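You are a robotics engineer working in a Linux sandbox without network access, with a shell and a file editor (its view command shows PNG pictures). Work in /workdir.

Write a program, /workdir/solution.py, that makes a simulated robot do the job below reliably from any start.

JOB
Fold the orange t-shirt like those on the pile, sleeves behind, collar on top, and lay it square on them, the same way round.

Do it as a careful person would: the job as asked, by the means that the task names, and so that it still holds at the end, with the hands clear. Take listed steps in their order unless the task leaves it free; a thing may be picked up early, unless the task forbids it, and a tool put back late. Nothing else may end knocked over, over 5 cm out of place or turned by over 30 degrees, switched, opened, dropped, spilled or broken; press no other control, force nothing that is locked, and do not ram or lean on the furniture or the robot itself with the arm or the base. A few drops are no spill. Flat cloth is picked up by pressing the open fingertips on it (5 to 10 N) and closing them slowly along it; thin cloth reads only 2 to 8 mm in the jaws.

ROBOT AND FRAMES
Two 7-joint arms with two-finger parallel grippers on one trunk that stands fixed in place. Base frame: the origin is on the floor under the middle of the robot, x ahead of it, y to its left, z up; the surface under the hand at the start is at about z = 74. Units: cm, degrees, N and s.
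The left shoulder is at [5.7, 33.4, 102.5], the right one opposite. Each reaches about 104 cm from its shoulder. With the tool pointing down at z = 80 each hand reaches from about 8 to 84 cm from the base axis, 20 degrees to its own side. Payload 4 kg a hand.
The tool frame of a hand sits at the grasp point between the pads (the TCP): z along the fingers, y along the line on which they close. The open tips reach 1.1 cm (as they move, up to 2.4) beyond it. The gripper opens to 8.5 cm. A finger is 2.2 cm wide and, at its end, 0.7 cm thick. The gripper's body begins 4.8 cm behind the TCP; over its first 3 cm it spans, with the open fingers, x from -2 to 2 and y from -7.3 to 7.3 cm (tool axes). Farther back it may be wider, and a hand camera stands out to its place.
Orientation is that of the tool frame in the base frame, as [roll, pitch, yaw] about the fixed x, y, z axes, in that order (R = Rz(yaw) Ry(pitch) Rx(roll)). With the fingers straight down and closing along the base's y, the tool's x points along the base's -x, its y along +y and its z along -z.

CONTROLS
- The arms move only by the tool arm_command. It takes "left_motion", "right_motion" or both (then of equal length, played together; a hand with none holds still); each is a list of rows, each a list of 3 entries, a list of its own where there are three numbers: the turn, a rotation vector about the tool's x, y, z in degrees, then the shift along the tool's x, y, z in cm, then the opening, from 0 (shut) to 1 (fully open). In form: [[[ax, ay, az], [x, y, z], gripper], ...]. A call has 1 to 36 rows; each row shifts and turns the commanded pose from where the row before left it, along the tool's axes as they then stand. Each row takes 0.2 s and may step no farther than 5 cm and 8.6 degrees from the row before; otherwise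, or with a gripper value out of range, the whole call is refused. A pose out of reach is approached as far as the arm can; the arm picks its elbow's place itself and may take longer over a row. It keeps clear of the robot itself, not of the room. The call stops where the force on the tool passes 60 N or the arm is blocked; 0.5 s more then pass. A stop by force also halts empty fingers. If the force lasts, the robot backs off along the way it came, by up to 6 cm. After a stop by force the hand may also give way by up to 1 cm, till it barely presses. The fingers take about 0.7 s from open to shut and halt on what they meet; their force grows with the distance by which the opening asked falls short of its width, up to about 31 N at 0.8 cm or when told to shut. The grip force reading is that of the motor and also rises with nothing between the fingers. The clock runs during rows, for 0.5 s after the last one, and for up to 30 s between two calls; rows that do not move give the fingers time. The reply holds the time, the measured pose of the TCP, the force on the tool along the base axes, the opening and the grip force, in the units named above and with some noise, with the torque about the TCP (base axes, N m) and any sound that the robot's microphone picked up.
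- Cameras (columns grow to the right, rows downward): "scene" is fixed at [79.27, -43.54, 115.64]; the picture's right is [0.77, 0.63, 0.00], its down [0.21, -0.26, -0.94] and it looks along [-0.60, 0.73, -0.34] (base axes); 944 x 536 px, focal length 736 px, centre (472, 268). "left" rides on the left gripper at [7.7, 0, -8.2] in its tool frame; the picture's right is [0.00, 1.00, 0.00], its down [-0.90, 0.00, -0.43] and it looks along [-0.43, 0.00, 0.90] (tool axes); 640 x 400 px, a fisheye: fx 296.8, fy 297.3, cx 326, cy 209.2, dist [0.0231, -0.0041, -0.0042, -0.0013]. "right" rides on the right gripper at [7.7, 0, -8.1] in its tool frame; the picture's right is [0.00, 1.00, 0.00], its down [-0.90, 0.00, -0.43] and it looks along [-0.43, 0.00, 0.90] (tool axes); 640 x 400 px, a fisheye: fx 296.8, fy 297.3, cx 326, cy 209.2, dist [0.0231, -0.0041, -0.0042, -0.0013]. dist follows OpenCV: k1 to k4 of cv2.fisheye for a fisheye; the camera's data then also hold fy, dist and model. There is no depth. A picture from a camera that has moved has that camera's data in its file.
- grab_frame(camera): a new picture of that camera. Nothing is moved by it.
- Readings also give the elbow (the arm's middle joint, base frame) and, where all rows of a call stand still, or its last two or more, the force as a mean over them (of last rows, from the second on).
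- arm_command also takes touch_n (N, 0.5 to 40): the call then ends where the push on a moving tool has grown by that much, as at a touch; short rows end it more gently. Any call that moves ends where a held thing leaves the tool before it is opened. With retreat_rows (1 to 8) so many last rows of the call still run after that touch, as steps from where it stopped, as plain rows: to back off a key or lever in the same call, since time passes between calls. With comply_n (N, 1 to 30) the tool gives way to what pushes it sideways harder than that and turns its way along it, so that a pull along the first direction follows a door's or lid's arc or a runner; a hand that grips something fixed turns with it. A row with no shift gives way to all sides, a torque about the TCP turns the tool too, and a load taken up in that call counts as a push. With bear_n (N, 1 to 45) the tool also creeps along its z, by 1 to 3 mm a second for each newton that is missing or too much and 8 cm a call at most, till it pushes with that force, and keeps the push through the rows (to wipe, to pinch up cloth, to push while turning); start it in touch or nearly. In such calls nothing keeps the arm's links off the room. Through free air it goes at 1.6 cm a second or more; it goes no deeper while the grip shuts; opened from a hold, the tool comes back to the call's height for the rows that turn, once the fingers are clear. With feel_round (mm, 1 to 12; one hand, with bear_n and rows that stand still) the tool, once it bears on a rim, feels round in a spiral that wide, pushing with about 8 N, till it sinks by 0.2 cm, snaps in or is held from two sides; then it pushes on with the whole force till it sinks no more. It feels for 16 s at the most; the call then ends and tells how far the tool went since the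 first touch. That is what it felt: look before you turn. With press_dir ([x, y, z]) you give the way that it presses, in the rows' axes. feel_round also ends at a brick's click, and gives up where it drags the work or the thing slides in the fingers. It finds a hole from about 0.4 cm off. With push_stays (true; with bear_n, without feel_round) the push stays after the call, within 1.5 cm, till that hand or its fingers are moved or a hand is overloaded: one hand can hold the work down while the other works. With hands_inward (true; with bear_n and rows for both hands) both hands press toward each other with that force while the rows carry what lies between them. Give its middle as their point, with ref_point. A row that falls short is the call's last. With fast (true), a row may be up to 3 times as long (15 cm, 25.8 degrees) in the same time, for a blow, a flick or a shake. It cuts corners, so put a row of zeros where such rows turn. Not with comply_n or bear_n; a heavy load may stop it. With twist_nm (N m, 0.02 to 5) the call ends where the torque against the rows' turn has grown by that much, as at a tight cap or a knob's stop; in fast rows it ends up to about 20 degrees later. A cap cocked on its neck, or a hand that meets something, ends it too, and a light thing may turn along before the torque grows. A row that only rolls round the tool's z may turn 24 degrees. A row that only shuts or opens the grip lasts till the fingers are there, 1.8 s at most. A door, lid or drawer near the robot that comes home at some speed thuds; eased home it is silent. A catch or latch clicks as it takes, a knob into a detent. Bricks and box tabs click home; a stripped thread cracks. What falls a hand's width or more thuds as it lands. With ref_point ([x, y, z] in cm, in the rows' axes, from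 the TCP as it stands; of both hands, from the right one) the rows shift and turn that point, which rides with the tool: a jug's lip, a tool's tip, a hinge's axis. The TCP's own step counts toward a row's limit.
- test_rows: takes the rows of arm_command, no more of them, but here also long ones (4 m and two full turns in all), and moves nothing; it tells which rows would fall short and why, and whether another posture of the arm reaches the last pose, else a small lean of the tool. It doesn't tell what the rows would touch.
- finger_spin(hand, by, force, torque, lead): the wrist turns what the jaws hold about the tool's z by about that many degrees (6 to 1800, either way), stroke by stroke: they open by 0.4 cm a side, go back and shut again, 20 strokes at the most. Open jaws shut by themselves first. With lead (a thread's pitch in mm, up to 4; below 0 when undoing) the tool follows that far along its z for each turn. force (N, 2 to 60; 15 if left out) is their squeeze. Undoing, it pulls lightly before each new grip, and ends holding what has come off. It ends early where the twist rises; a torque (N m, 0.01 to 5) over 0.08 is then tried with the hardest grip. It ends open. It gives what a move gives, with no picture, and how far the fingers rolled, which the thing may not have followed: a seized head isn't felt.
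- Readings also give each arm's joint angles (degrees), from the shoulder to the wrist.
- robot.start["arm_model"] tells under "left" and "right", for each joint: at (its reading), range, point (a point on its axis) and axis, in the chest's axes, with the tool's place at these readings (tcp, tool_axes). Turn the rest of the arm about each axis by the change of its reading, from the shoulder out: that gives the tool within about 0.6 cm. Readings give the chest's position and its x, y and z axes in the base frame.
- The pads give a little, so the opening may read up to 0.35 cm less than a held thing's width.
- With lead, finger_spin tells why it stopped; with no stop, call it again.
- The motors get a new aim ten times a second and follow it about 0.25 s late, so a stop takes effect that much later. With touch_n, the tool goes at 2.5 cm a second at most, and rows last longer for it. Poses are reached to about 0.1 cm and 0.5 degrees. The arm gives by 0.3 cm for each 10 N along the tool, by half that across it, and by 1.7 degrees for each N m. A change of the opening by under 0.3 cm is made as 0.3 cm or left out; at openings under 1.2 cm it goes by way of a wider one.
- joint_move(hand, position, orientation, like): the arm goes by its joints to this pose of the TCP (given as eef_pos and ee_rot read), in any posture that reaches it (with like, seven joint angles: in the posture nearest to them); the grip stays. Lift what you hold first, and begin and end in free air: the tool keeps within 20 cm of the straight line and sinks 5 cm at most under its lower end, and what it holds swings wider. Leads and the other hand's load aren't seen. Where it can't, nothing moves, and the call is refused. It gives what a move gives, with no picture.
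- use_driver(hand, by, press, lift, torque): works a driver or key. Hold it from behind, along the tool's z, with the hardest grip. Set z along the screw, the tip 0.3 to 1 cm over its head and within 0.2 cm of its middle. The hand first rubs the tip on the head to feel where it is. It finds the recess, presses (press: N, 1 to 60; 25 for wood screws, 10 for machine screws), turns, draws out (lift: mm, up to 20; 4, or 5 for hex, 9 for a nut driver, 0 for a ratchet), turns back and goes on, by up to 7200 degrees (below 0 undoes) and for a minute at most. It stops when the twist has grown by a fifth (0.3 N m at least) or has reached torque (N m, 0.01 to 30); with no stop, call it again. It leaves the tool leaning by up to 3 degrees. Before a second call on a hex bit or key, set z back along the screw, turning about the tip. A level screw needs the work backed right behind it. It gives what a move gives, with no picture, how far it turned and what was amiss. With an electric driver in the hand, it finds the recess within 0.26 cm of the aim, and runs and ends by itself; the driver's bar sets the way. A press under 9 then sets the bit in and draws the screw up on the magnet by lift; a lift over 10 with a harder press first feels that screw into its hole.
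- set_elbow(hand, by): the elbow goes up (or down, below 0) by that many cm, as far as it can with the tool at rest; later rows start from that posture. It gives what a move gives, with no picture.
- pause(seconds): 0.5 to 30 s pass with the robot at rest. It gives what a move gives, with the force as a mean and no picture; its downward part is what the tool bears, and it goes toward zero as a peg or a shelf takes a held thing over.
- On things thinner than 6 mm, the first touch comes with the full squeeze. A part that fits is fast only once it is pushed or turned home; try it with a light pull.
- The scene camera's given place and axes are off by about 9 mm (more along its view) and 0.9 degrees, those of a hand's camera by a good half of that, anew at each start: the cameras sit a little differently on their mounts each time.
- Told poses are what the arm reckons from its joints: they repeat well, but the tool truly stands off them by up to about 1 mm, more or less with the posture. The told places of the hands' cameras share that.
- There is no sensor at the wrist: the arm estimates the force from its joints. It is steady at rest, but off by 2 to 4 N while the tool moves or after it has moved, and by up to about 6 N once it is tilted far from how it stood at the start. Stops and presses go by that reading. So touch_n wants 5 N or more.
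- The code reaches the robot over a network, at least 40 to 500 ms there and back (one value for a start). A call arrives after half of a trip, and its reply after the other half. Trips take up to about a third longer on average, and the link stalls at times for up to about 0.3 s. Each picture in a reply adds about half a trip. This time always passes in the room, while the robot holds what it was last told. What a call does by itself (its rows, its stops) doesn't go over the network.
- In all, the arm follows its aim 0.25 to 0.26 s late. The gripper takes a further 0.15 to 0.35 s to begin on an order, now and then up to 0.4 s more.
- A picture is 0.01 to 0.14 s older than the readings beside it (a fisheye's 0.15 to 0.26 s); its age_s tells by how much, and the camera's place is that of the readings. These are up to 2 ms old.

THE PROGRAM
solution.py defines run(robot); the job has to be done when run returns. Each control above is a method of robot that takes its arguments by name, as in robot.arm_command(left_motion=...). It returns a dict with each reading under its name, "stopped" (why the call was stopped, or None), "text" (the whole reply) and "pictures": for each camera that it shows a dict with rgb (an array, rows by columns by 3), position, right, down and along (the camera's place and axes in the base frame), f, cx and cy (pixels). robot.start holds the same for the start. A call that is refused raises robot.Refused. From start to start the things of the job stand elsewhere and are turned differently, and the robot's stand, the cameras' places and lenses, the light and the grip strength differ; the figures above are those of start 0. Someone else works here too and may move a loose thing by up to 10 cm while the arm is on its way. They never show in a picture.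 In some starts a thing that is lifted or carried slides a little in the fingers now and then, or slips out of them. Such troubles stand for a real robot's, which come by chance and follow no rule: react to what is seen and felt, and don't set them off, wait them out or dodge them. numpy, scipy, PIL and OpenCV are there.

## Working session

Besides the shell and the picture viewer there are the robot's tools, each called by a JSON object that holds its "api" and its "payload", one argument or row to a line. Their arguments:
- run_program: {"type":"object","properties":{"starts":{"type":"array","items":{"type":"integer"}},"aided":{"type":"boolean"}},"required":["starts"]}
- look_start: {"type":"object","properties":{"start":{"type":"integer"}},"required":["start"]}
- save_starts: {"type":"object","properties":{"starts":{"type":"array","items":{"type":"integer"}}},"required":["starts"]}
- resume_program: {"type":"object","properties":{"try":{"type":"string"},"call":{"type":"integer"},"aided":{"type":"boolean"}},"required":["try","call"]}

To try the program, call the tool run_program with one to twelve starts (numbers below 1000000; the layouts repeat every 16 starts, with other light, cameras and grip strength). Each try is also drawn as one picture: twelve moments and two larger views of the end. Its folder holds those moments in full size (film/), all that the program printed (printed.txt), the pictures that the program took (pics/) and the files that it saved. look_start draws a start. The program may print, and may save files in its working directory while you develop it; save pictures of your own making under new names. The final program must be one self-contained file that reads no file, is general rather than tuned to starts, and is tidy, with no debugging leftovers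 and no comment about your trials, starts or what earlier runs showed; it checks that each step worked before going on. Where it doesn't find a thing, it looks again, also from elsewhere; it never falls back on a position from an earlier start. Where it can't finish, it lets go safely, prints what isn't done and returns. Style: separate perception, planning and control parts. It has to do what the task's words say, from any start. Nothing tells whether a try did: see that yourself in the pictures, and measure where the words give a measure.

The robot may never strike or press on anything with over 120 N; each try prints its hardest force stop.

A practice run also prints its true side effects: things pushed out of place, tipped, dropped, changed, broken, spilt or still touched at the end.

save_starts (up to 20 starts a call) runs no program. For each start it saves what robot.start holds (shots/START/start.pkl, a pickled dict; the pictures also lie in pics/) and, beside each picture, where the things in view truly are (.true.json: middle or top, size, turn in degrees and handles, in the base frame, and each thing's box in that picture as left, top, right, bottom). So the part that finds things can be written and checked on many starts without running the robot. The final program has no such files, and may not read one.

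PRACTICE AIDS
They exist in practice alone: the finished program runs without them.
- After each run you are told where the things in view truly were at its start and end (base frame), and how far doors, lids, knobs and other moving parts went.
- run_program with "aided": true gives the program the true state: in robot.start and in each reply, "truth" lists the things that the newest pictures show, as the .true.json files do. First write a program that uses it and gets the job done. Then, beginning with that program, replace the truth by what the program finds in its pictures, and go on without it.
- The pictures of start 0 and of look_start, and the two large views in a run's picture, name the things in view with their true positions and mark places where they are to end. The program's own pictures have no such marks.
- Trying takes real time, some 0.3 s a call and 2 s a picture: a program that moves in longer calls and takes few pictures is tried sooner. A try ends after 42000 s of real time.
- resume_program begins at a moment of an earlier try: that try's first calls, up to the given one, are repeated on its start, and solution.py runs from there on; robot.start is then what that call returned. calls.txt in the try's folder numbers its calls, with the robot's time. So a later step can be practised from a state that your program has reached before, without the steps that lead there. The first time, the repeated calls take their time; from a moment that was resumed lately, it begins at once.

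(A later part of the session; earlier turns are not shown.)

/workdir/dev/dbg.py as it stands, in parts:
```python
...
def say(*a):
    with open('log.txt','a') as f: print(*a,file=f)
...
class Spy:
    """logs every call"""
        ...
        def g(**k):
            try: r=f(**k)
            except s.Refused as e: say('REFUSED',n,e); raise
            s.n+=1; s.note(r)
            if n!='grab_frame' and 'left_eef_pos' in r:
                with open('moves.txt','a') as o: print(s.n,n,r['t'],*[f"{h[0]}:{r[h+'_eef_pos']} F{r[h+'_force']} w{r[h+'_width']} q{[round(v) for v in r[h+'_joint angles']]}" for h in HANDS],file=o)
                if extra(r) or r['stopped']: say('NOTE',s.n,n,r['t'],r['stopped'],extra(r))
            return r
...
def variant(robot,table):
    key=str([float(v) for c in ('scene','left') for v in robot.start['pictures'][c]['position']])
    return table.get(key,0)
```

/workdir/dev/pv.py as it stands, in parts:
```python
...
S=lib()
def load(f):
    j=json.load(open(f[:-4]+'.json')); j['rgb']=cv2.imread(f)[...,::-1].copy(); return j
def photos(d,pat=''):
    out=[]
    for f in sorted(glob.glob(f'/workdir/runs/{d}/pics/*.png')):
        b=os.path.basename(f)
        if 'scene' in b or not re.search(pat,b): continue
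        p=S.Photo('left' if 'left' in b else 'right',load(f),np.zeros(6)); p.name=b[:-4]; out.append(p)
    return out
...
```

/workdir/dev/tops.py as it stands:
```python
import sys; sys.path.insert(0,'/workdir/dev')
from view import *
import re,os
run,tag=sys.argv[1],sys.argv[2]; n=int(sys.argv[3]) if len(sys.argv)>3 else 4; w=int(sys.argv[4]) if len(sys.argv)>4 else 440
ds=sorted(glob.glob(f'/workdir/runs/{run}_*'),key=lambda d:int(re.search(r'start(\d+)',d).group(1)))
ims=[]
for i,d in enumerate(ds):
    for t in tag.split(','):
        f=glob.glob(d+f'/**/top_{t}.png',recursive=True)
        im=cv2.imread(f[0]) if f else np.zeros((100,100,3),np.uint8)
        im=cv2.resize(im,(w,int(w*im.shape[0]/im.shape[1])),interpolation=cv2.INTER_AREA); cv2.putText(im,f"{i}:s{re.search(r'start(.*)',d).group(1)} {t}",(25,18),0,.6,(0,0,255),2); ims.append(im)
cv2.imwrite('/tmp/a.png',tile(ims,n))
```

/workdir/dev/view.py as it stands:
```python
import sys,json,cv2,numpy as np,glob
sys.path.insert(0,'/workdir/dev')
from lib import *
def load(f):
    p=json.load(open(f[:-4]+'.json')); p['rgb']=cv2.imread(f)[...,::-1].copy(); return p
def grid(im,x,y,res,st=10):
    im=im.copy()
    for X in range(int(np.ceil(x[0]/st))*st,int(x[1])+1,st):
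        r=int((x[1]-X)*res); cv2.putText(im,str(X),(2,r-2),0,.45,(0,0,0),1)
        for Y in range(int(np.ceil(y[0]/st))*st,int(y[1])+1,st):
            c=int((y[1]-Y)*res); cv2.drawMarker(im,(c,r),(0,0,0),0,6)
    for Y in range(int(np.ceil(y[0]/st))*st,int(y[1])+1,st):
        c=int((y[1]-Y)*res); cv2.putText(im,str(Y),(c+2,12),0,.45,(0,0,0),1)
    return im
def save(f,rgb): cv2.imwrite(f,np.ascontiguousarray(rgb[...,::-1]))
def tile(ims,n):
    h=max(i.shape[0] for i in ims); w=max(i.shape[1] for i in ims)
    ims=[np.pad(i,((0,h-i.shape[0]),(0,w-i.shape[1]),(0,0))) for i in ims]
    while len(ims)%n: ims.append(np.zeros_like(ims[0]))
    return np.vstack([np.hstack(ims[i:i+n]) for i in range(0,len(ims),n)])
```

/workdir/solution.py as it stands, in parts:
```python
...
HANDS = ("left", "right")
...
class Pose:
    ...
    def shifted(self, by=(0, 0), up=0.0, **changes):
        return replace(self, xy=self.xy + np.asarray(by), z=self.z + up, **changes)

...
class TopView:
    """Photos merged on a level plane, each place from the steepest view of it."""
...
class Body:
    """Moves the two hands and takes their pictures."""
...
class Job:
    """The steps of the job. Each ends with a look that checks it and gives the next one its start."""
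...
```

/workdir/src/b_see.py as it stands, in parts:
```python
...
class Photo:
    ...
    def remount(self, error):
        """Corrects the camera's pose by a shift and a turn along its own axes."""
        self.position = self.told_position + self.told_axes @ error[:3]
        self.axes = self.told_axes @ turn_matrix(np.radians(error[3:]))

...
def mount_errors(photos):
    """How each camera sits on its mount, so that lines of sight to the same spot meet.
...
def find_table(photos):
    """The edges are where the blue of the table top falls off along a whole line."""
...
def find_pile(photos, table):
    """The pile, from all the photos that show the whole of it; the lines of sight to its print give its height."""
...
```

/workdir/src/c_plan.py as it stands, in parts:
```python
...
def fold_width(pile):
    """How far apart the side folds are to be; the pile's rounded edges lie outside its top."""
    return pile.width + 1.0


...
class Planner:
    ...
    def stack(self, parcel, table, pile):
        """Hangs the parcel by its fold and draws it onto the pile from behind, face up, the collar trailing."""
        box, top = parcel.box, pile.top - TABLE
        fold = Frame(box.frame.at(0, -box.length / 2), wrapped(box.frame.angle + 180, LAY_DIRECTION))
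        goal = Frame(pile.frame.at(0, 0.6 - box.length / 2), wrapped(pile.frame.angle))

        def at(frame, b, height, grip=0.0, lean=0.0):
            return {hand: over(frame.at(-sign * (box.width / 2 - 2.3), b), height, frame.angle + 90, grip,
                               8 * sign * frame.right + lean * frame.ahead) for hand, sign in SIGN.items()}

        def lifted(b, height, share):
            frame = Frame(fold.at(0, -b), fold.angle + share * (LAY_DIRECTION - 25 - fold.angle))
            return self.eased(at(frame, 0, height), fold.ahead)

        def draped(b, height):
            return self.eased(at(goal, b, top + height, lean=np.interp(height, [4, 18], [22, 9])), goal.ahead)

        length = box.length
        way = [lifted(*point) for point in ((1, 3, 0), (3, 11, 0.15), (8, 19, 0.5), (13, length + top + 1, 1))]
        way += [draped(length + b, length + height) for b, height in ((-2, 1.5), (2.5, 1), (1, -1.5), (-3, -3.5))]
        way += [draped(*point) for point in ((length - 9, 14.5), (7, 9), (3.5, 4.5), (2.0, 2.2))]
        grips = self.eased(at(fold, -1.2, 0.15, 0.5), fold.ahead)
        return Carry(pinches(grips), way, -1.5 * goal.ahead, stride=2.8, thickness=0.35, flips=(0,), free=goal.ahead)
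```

```bash
cd /workdir && cmp solution.py runs/025_start1008/solution.py && cp solution.py /tmp/final_025.py; python3 dev/off.py 025 && python3 dev/tops.py 025 d 4 400 && cp /tmp/a.png /tmp/d.png && python3 dev/tops.py 025 c 4 400 && cp /tmp/a.png /tmp/c.png; ls runs/025_start1008 runs/025_start1008/film
cat > dev/tr.py <<'E'
import numpy as np
def rep(rows):
    for n,p,yaw,c,h1,h2,neck in rows:
        a=np.radians(yaw+90); M=np.array([[np.sin(a),-np.cos(a)],[np.cos(a),np.sin(a)]]); f=lambda q:(M@(np.array(q)-p)).round(1).tolist()
        print(n,'centre',f(c),'neck',f(neck),'hem',f(h1),f(h2))
E
python3 - <<'E'
import sys; sys.path.insert(0,'/workdir/dev')
from tr import rep
rep([(1008,(70.8,-4.6),-79,(69,-4.7),(74.9,1.2),(78,-7.8),(80,-1.4)),(2017,(71.1,-5),-106,(70.5,-4.6),(79.3,-2),(77.4,-11.6),(81.2,-7.8)),(3010,(71.8,-12),-71,(69.3,-12.6),(74.9,-4.1),(79.8,-13.5),(80,-8.8)),(4003,(71.8,-7.1),-65,(70.3,-7.6),(75.1,1.1),(78.2,-9.6),(81.3,-2.2)),(5012,(74.1,-11.5),-95,(72.9,-11.7),(82.7,-8.2),(82.4,-16.5),(83.6,-14.6)),(6005,(71,-.3),-68,(69.5,-1.2),(73.5,7.7),(78.3,-2.9),(80.3,2.5)),(7014,(68.3,-21),-74,(67.2,-21.4),(75,-14.4),(78.2,-24),(78.2,-18)),(8007,(68.6,-14.3),-93,(66.7,-14.5),(75.4,-12.3),(75.6,-20.4),(77.5,-15.3)),(9016,(68.2,-3.5),-87,(67.3,-3.7),(75.7,1.9),(76.7,-11.6),(78.8,-3.1)),(10009,(67.2,-12.7),-71,(65.4,-13.2),(72.4,-6.8),(76.9,-16.3),(75.8,-9.5)),(11018,(74.1,6.2),-104,(72.4,6.2),(82.6,10.4),(80.5,-1.8),(82.9,2.5)),(12011,(75.5,-12.4),-79,(74.4,-12.5),(81.8,-6.9),(84.9,-17.1),(85.3,-9.5))])
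E
```

```text
1008 n12 L [42.8,42.7] S [-8.4,9.5,-8.0,9.5] P [5.9,18.0,22.4] F [-0.1,-1.0,1.9,0.7,-0.0,2.9] miss [1.3] ok
2017 n12 L [42.8,42.6] S [-9.1,9.3,-8.5,9.3] P [8.6,18.8,22.3] F [0.3,-1.1,1.2,0.7,-0.4,3.1] miss [1.5] ok
3010 n12 L [42.3,42.4] S [-9.1,9.1,-8.4,9.1] P [6.6,18.2,21.9] F [0.1,-1.7,2.3,0.6,-0.1,2.9] miss [2.1] ok
4003 n12 L [42.5,42.6] S [-8.4,9.1,-7.5,9.1] P [5.6,17.4,22.8] F [0.0,-0.6,-1.3,0.4,0.8,2.8] miss [1.1] ok
5012 n12 L [42.5,42.7] S [-9.7,8.7,-8.5,8.7] P [5.2,18.7,21.2] F [0.4,-0.4,-1.6,1.3,-0.1,2.6] miss [1.4] ok
6005 n12 L [42.6,42.7] S [-10.4,8.6,-8.4,8.6] P [11.7,19.6,22.0] F [0.4,-1.0,1.0,0.7,0.1,3.0] miss [1.2] ok
7014 n12 L [42.4,42.4] S [-9.4,9.2,-8.8,9.2] P [4.2,18.9,21.2] F [0.3,-0.1,0.9,1.0,0.1,2.6] miss [1.0] ok
8007 n12 L [42.4,42.5] S [-9.5,8.5,-8.4,8.5] P [4.4,17.9,21.4] F [0.7,-1.0,-0.3,-0.0,-0.5,3.0] miss [1.3] ok
9016 n12 L [42.5,42.6] S [-9.3,8.9,-8.5,8.9] P [5.4,18.1,21.7] F [0.4,-0.4,-0.8,1.2,-0.4,3.1] miss [1.1] ok
10009 n12 L [42.3,42.4] S [-10.0,9.3,-8.5,9.3] P [5.3,19.0,21.4] F [-0.1,-0.9,0.3,1.3,0.2,2.7] miss [1.1] ok
11018 n12 L [41.5,42.0] S [-9.4,9.1,-8.1,9.1] P [8.9,19.1,21.2] F [0.8,-1.0,-0.1,1.5,-0.1,2.7] miss [1.6] ok
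12011 n12 L [42.5,42.5] S [-9.1,8.9,-8.3,8.9] P [3.1,18.1,21.9] F [0.0,-0.9,3.0,0.8,-0.3,2.9] miss [1.6] ok
runs/025_start1008:
calls.txt
film
film.png
pics
printed.txt
solution.py
top_a.png
top_b.png
top_c.png
top_d.png
top_h.png

runs/025_start1008/film:
00_0s.png
01_18s.png
02_31s.png
03_58s.png
04_72s.png
05_84s.png
06_102s.png
07_115s.png
08_135s.png
09_164s.png
10_186s.png
11_197s.png
1008 centre [-0.2, -1.8] neck [-1.4, 9.6] hem [-4.9, 5.1] [4.5, 6.5]
2017 centre [-0.2, -0.7] neck [-0.1, 10.5] hem [-5.1, 7.1] [4.6, 7.9]
3010 centre [-0.2, -2.6] neck [-0.4, 8.8] hem [-6.5, 5.5] [4.0, 7.1]
4003 centre [-0.2, -1.6] neck [-0.4, 10.7] hem [-6.0, 6.5] [5.0, 4.7]
5012 centre [0.3, -1.2] neck [2.3, 9.7] hem [-4.0, 8.3] [4.3, 8.7]
6005 centre [0.3, -1.7] neck [0.9, 9.7] hem [-6.5, 5.3] [5.1, 5.8]
7014 centre [0.1, -1.2] neck [-0.2, 10.3] hem [-4.5, 8.3] [5.6, 8.7]
8007 centre [0.3, -1.9] neck [0.5, 8.9] hem [-2.4, 6.7] [5.7, 7.3]
9016 centre [0.2, -0.9] neck [0.2, 10.6] hem [-5.0, 7.8] [8.5, 8.1]
10009 centre [-0.1, -1.9] neck [-0.2, 9.2] hem [-3.9, 6.8] [6.6, 8.0]
11018 centre [0.4, -1.6] neck [1.5, 9.4] hem [-6.1, 7.2] [6.2, 8.1]
12011 centre [-0.1, -1.1] neck [-1.0, 10.2] hem [-4.2, 7.2] [6.4, 8.3]
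```

View /tmp/d.png

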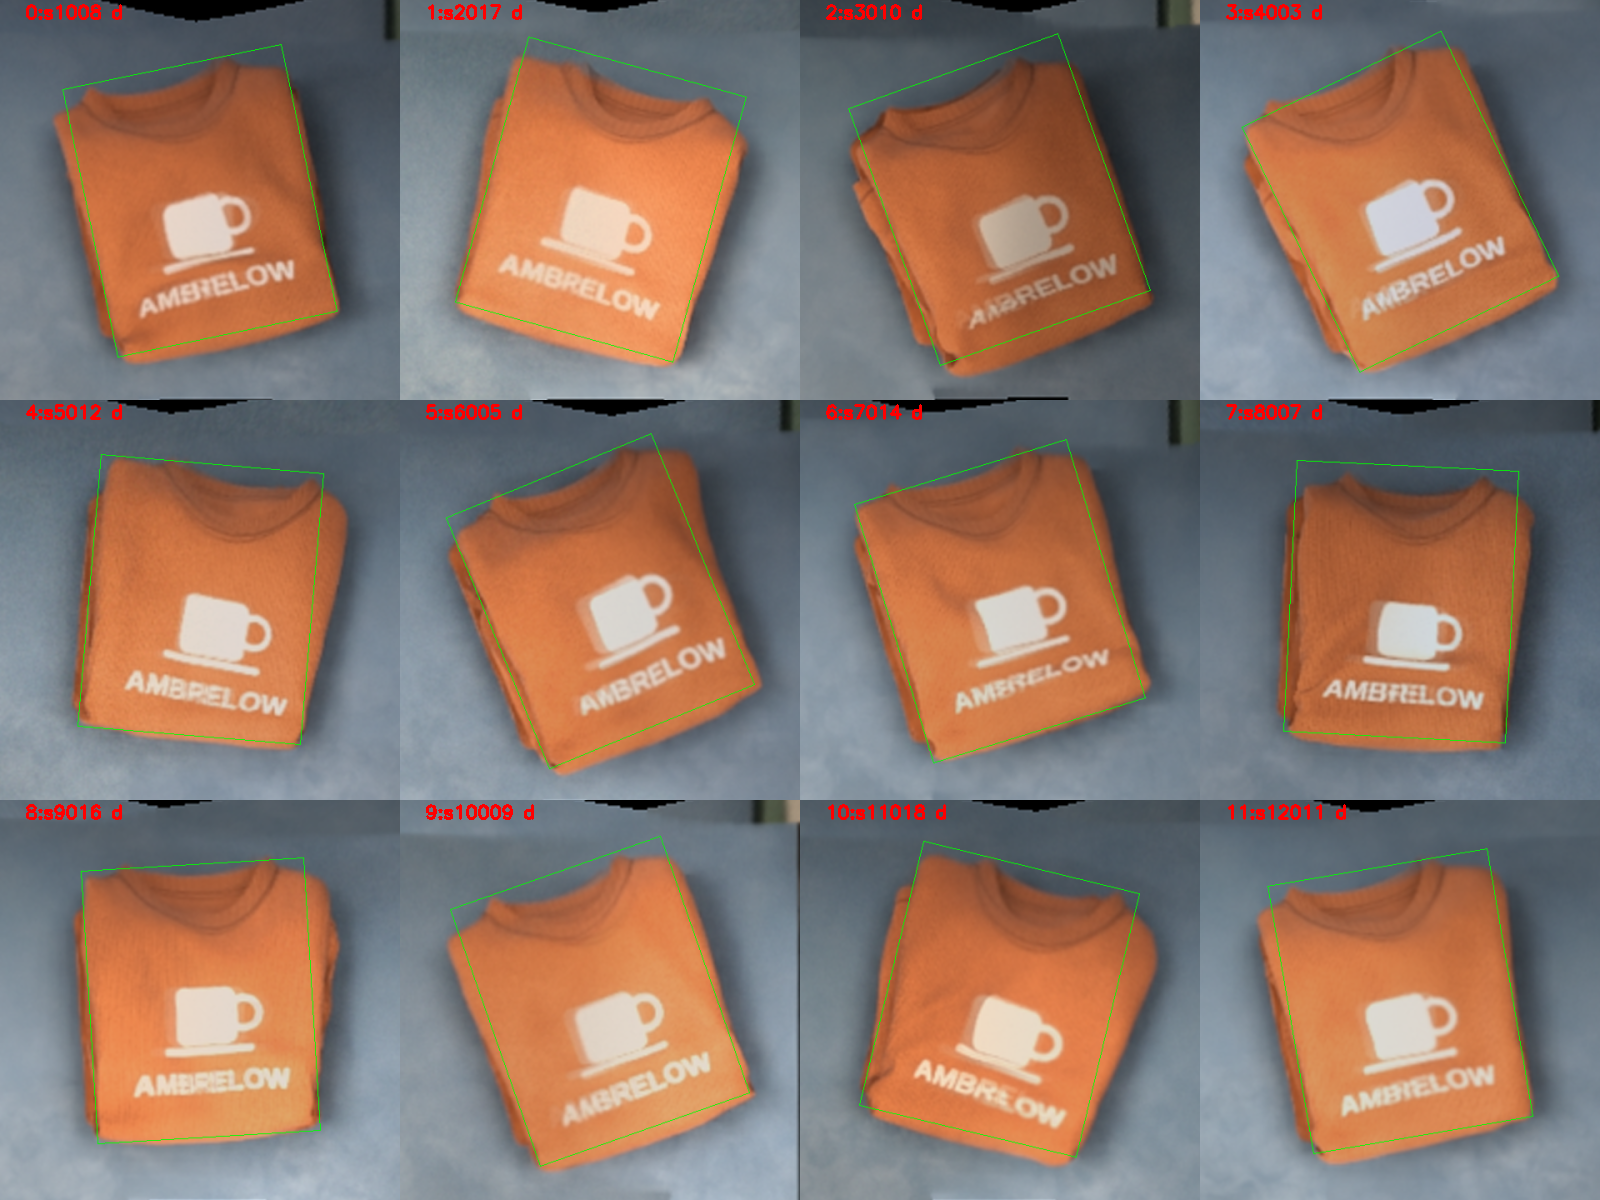

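View /workdir/runs/025_start5012/film.png

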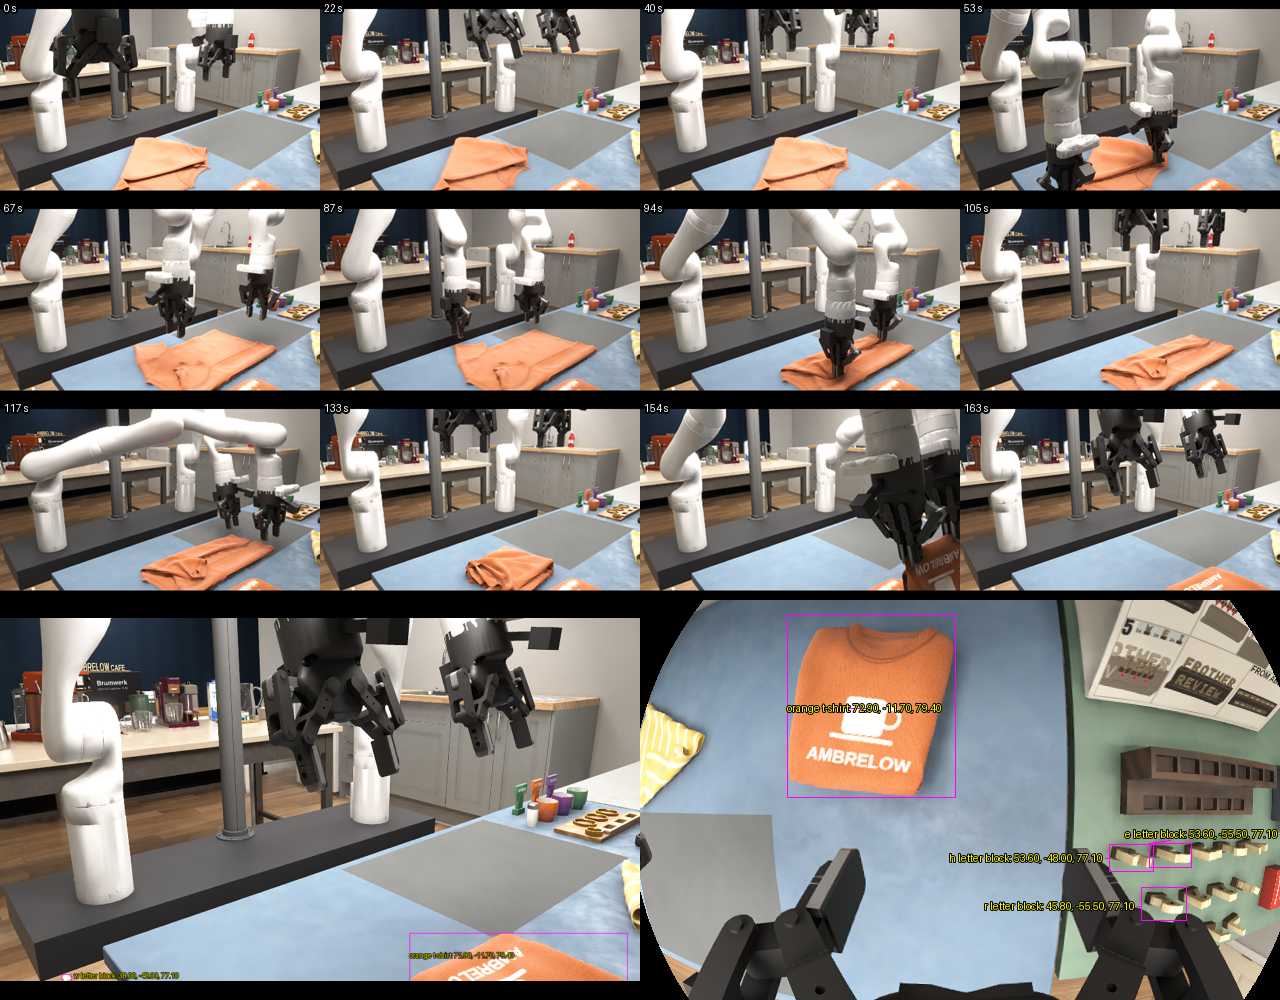

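```bash
cd /workdir && python3 - <<'E'
import sys; sys.path.insert(0,'/workdir/dev')
from pv import *
ims=[]
for n in (2017,12011,5012):
    P=[p for p in photos(f'025_start{n}') if not p.name.startswith('000')]
    m=S.mount_errors(P[:6]); [p.remount(m[p.hand]) for p in P]; tb=S.find_table(P[:6])
    for tag,ph in (('survey',P[:6]),('before stack',P[16:18])):
        q=S.find_pile(ph,tb); print(n,tag,q.frame.origin.round(1),round(q.frame.angle,1),round(q.width,1),round(q.length,1),round(q.top,1))
E
ls runs/025_start2017/film; for d in runs/02[34]_*; do python3 - $d <<'E'
import sys,re
d=sys.argv[1]; t=open(d+'/log.txt').read(); c=int(re.findall(r'let go call (\d+)',t)[-1])
L=[l for l in open(d+'/moves.txt') if int(l.split()[0])==c][0]
print(d[5:],re.findall(r'V \d+ (.*)',t)[:1] if '024' in d else '',re.findall(r'[lr]:\[[^\]]*, ([\d.]+)\] F(\[.*?\])',L))
E
done | cut -c1-150
```

```text
2017 survey [72.1 -5.1] -15.4 18.0 22.0 77.2
2017 before stack [72.1 -5. ] -15.5 18.0 22.0 77.3
12011 survey [ 75.8 -12.3] 9.6 17.7 21.8 77.7
12011 before stack [ 75.8 -12.3] 9.7 17.8 21.7 77.7
5012 survey [ 73.9 -11.5] -4.8 17.7 21.8 77.6
5012 before stack [ 73.9 -11.4] -4.9 17.9 21.8 77.6
00_0s.png
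01_13s.png
02_31s.png
03_43s.png
04_59s.png
05_78s.png
06_85s.png
07_100s.png
08_112s.png
09_127s.png
10_148s.png
11_159s.png
023_start0  [('82.21', '[-1.4, -1.9, 1.0]'), ('82.22', '[0.6, -0.9, 3.0]')]
023_start1  [('82.35', '[-0.2, 0.6, 2.4]'), ('82.4', '[0.6, 1.1, 1.4]')]
023_start10  [('82.07', '[2.5, -0.5, 2.0]'), ('82.15', '[0.8, 0.4, 2.0]')]
023_start11  [('82.25', '[1.7, 0.1, 2.3]'), ('82.37', '[1.6, 1.2, 1.2]')]
023_start13  [('82.16', '[0.4, -0.4, 2.1]'), ('82.19', '[-0.3, 1.3, 1.6]')]
023_start14  [('82.45', '[0.9, 0.0, 1.1]'), ('82.49', '[0.5, 0.7, 1.3]')]
023_start15  [('82.15', '[-1.5, -0.8, 0.0]'), ('82.09', '[-0.5, 2.0, -0.2]')]
023_start2  [('82.1', '[0.7, -0.3, 1.7]'), ('82.04', '[1.0, 0.7, 2.0]')]
023_start3  [('82.24', '[0.9, -0.1, 1.8]'), ('82.18', '[0.8, 1.9, 1.8]')]
023_start5  [('82.22', '[-0.5, -1.0, 0.6]'), ('82.25', '[0.2, -0.5, 1.5]')]
023_start6  [('81.94', '[-0.2, -1.2, 1.9]'), ('82.02', '[1.5, 1.7, 2.3]')]
023_start9  [('82.28', '[-0.4, 0.6, 2.1]'), ('82.2', '[0.8, 0.7, 2.0]')]
024_start0 ['1 (0, 1.8, 2.6, 2.2)'] [('82.32', '[0.6, -0.6, 0.3]'), ('82.33', '[1.3, -1.4, 1.1]')]
024_start1 ['1.9 (22, 1.5, 2.4, 2)'] [('82.14', '[0.7, 0.0, 1.2]'), ('82.07', '[-1.0, 1.1, 0.3]')]
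024_start10 ['1 (40, 1.8, 2.4, 2)'] [('81.39', '[1.3, 1.0, 3.5]'), ('81.4', '[2.3, 2.0, -0.5]')]
024_start12 ['1.9 (22, 1.5, 1.4, 2.4)'] [('82.37', '[-0.4, -1.2, -1.0]'), ('82.34', '[2.4, 1.1, -0.5]')]
024_start2 ['1 (40, 1.8, 2.4, 2)'] [('81.65', '[-1.0, 2.5, 0.5]'), ('81.59', '[1.4, 1.8, 0.7]')]
024_start3 ['1.9 (22, 1.5, 1.4, 2.4)'] [('82.27', '[1.9, 0.1, 0.4]'), ('82.28', '[0.6, -0.1, 0.3]')]
024_start4 ['1.9 (0, 1.8, 2.6, 2.2)'] [('82.64', '[0.3, -1.3, 1.8]'), ('82.6', '[0.3, 1.6, 1.7]')]
024_start5 ['1 (22, 1.5, 2.4, 2)'] [('82.09', '[-2.3, 0.4, -0.8]'), ('81.97', '[-1.3, -0.1, 0.8]')]
024_start6 ['1.9 (40, 1.8, 2.4, 2)'] [('81.57', '[0.8, 0.0, 1.1]'), ('81.52', '[-0.2, 3.1, 0.7]')]
024_start7 ['1 (22, 1.5, 1.4, 2.4)'] [('82.26', '[1.4, -0.3, 2.2]'), ('82.35', '[-0.3, 3.1, 0.6]')]
024_start8 ['1 (0, 1.8, 2.6, 2.2)'] [('82.08', '[0.9, 1.2, 0.6]'), ('82.19', '[2.7, -0.2, 2.0]')]
024_start9 ['1.9 (22, 1.5, 2.4, 2)'] [('82.13', '[-1.0, -0.8, -1.8]'), ('82.2', '[-0.7, 1.6, 2.0]')]
```

```bash
cd /workdir && python3 - <<'E'
def sub(f,a,b):
    t=open(f).read()
    if b in t and a not in t: return
    assert t.count(a)==1,(f,a,t.count(a)); open(f,'w').write(t.replace(a,b))
C='src/c_plan.py'
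sub(C,"return pile.width + 1.0","return pile.width + 0.8")
sub(C,'''        way += [draped(length + b, length + height) for b, height in ((-2, 1.5), (2.5, 1), (1, -1.5), (-3, -3.5))]
        way += [draped(*point) for point in ((length - 9, 14.5), (7, 9), (3.5, 4.5), (2.0, 2.2))]
''','''        way += [draped(length - 2, length + 1.5)]
        way += [draped(length + 2.5, length + 1)] * 7  # a rest, till the parcel hangs still
        way += [draped(length + 1, length - 1.5), draped(length - 3, length - 3.5), draped(length - 9, 14.5),
                draped(7, 9), draped(3.7, 4.8), draped(2.4, 2.6)]
''')
E
cat > dev/fault.py <<'E'

def r1(*v): return np.round(np.hstack(v),1).tolist()
FAULTS=[('miss',0,'right'),('miss',0,'left'),('miss',1,'right'),('miss',2,'left'),('miss',3,'right'),
        ('slip',0,'right',1),('slip',1,'right',2),('slip',2,'left',3),('slip',3,'right',2),('slip',1,'right',5),('slip',0,'left',3),('slip',3,'left',4)]
_run=run
def run(robot):
    F=FAULTS[variant(robot,VARIANTS)]; st=dict(step=0,done=False); say('FAULT',F); R=Spy(robot)
    pinch,follow,move,look=Body.pinch,Body.follow,Body.move,Job.look
    def pinch2(b,g,th):
        if F[0]=='miss' and F[1]==st['step'] and not st['done']:
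            st['done']=True; g={**g,F[2]:g[F[2]].shifted(up=2.5 if F[1]<3 else 4)}
        ok=pinch(b,g,th); say('pinch',st['step'],R.n,ok,[b.reading[h+'_width'] for h in HANDS]); return ok
    def follow2(b,c):
        st['arm']=F[0]=='slip' and F[1]==st['step'] and not st['done']
        ok=follow(b,c); say('follow',st['step'],R.n,ok); st['step']+=ok; return ok
    def move2(b,way,stride=4.5,**o):
        if st.get('arm'):
            st['arm']=False; st['done']=True; move(b,way[:F[3]],stride); p=dict(b.pose); h=F[2]
            q={**p,h:p[h].shifted(grip=.4)}; move(b,[q]*4); move(b,[{**q,h:q[h].shifted(up=2)}]*4); move(b,[{**p,h:p[h].shifted(up=2)}]*4)
            b.reading=dict(b.reading,stopped='the held thing left the tool'); say('slipped',[b.reading[k+'_width'] for k in HANDS]); return False
        return move(b,way,stride,**o)
    def look2(j,finder,views,photos=()):
        def f(ph):
            try: return finder(ph)
            except Trouble as e: say('look',R.n,e); raise
            finally:
                st['n']=st.get('n',0)+1; cv2.imwrite(f"top_{st['n']:02}.png",(TopView(ph,75).rgb[60:500,120:600,::-1]*.85).clip(0,255).astype(np.uint8))
        return look(j,f,views,photos)
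    Body.pinch,Body.follow,Body.move,Job.look=pinch2,follow2,move2,look2
    try: _run(R)
    except Exception:
        import traceback; say(traceback.format_exc())
E
TURN=6 python3 dev/fake2.py 4 11 2>&1 | grep -v q6 | tail; python3 - <<'E'
import pickle,glob
T={}
for i,s in enumerate(range(12)):
    P=pickle.load(open(f'/workdir/shots/{s}/start.pkl','rb'))['pictures']; T[str([float(v) for c in ('scene','left') for v in P[c]['position']])]=i
open('/workdir/solution.py','w').write(''.join(open(f).read() for f in sorted(glob.glob('/workdir/src/[a-d]_*.py')))+open('/workdir/dev/dbg.py').read()+f'\nVARIANTS={T}\n'+open('/workdir/dev/fault.py').read())
E
python3 -B -c "import solution; print('ok')"
```

```text
The shirt lies folded on the pile.
4 [ 49. -20.] 23 [0,0]t0 [0,0]t0 | 33 [17,-1]t3 [7,4]t-5 | 45 [8,1]t-0 [-8,-1]t0
The shirt lies folded on the pile.
11 [ 52. -20.] 23 [0,0]t0 [0,0]t0 | 33 [21,-1]t4 [11,5]t-7 | 45 [8,1]t-0 [-8,-1]t0
ok
```

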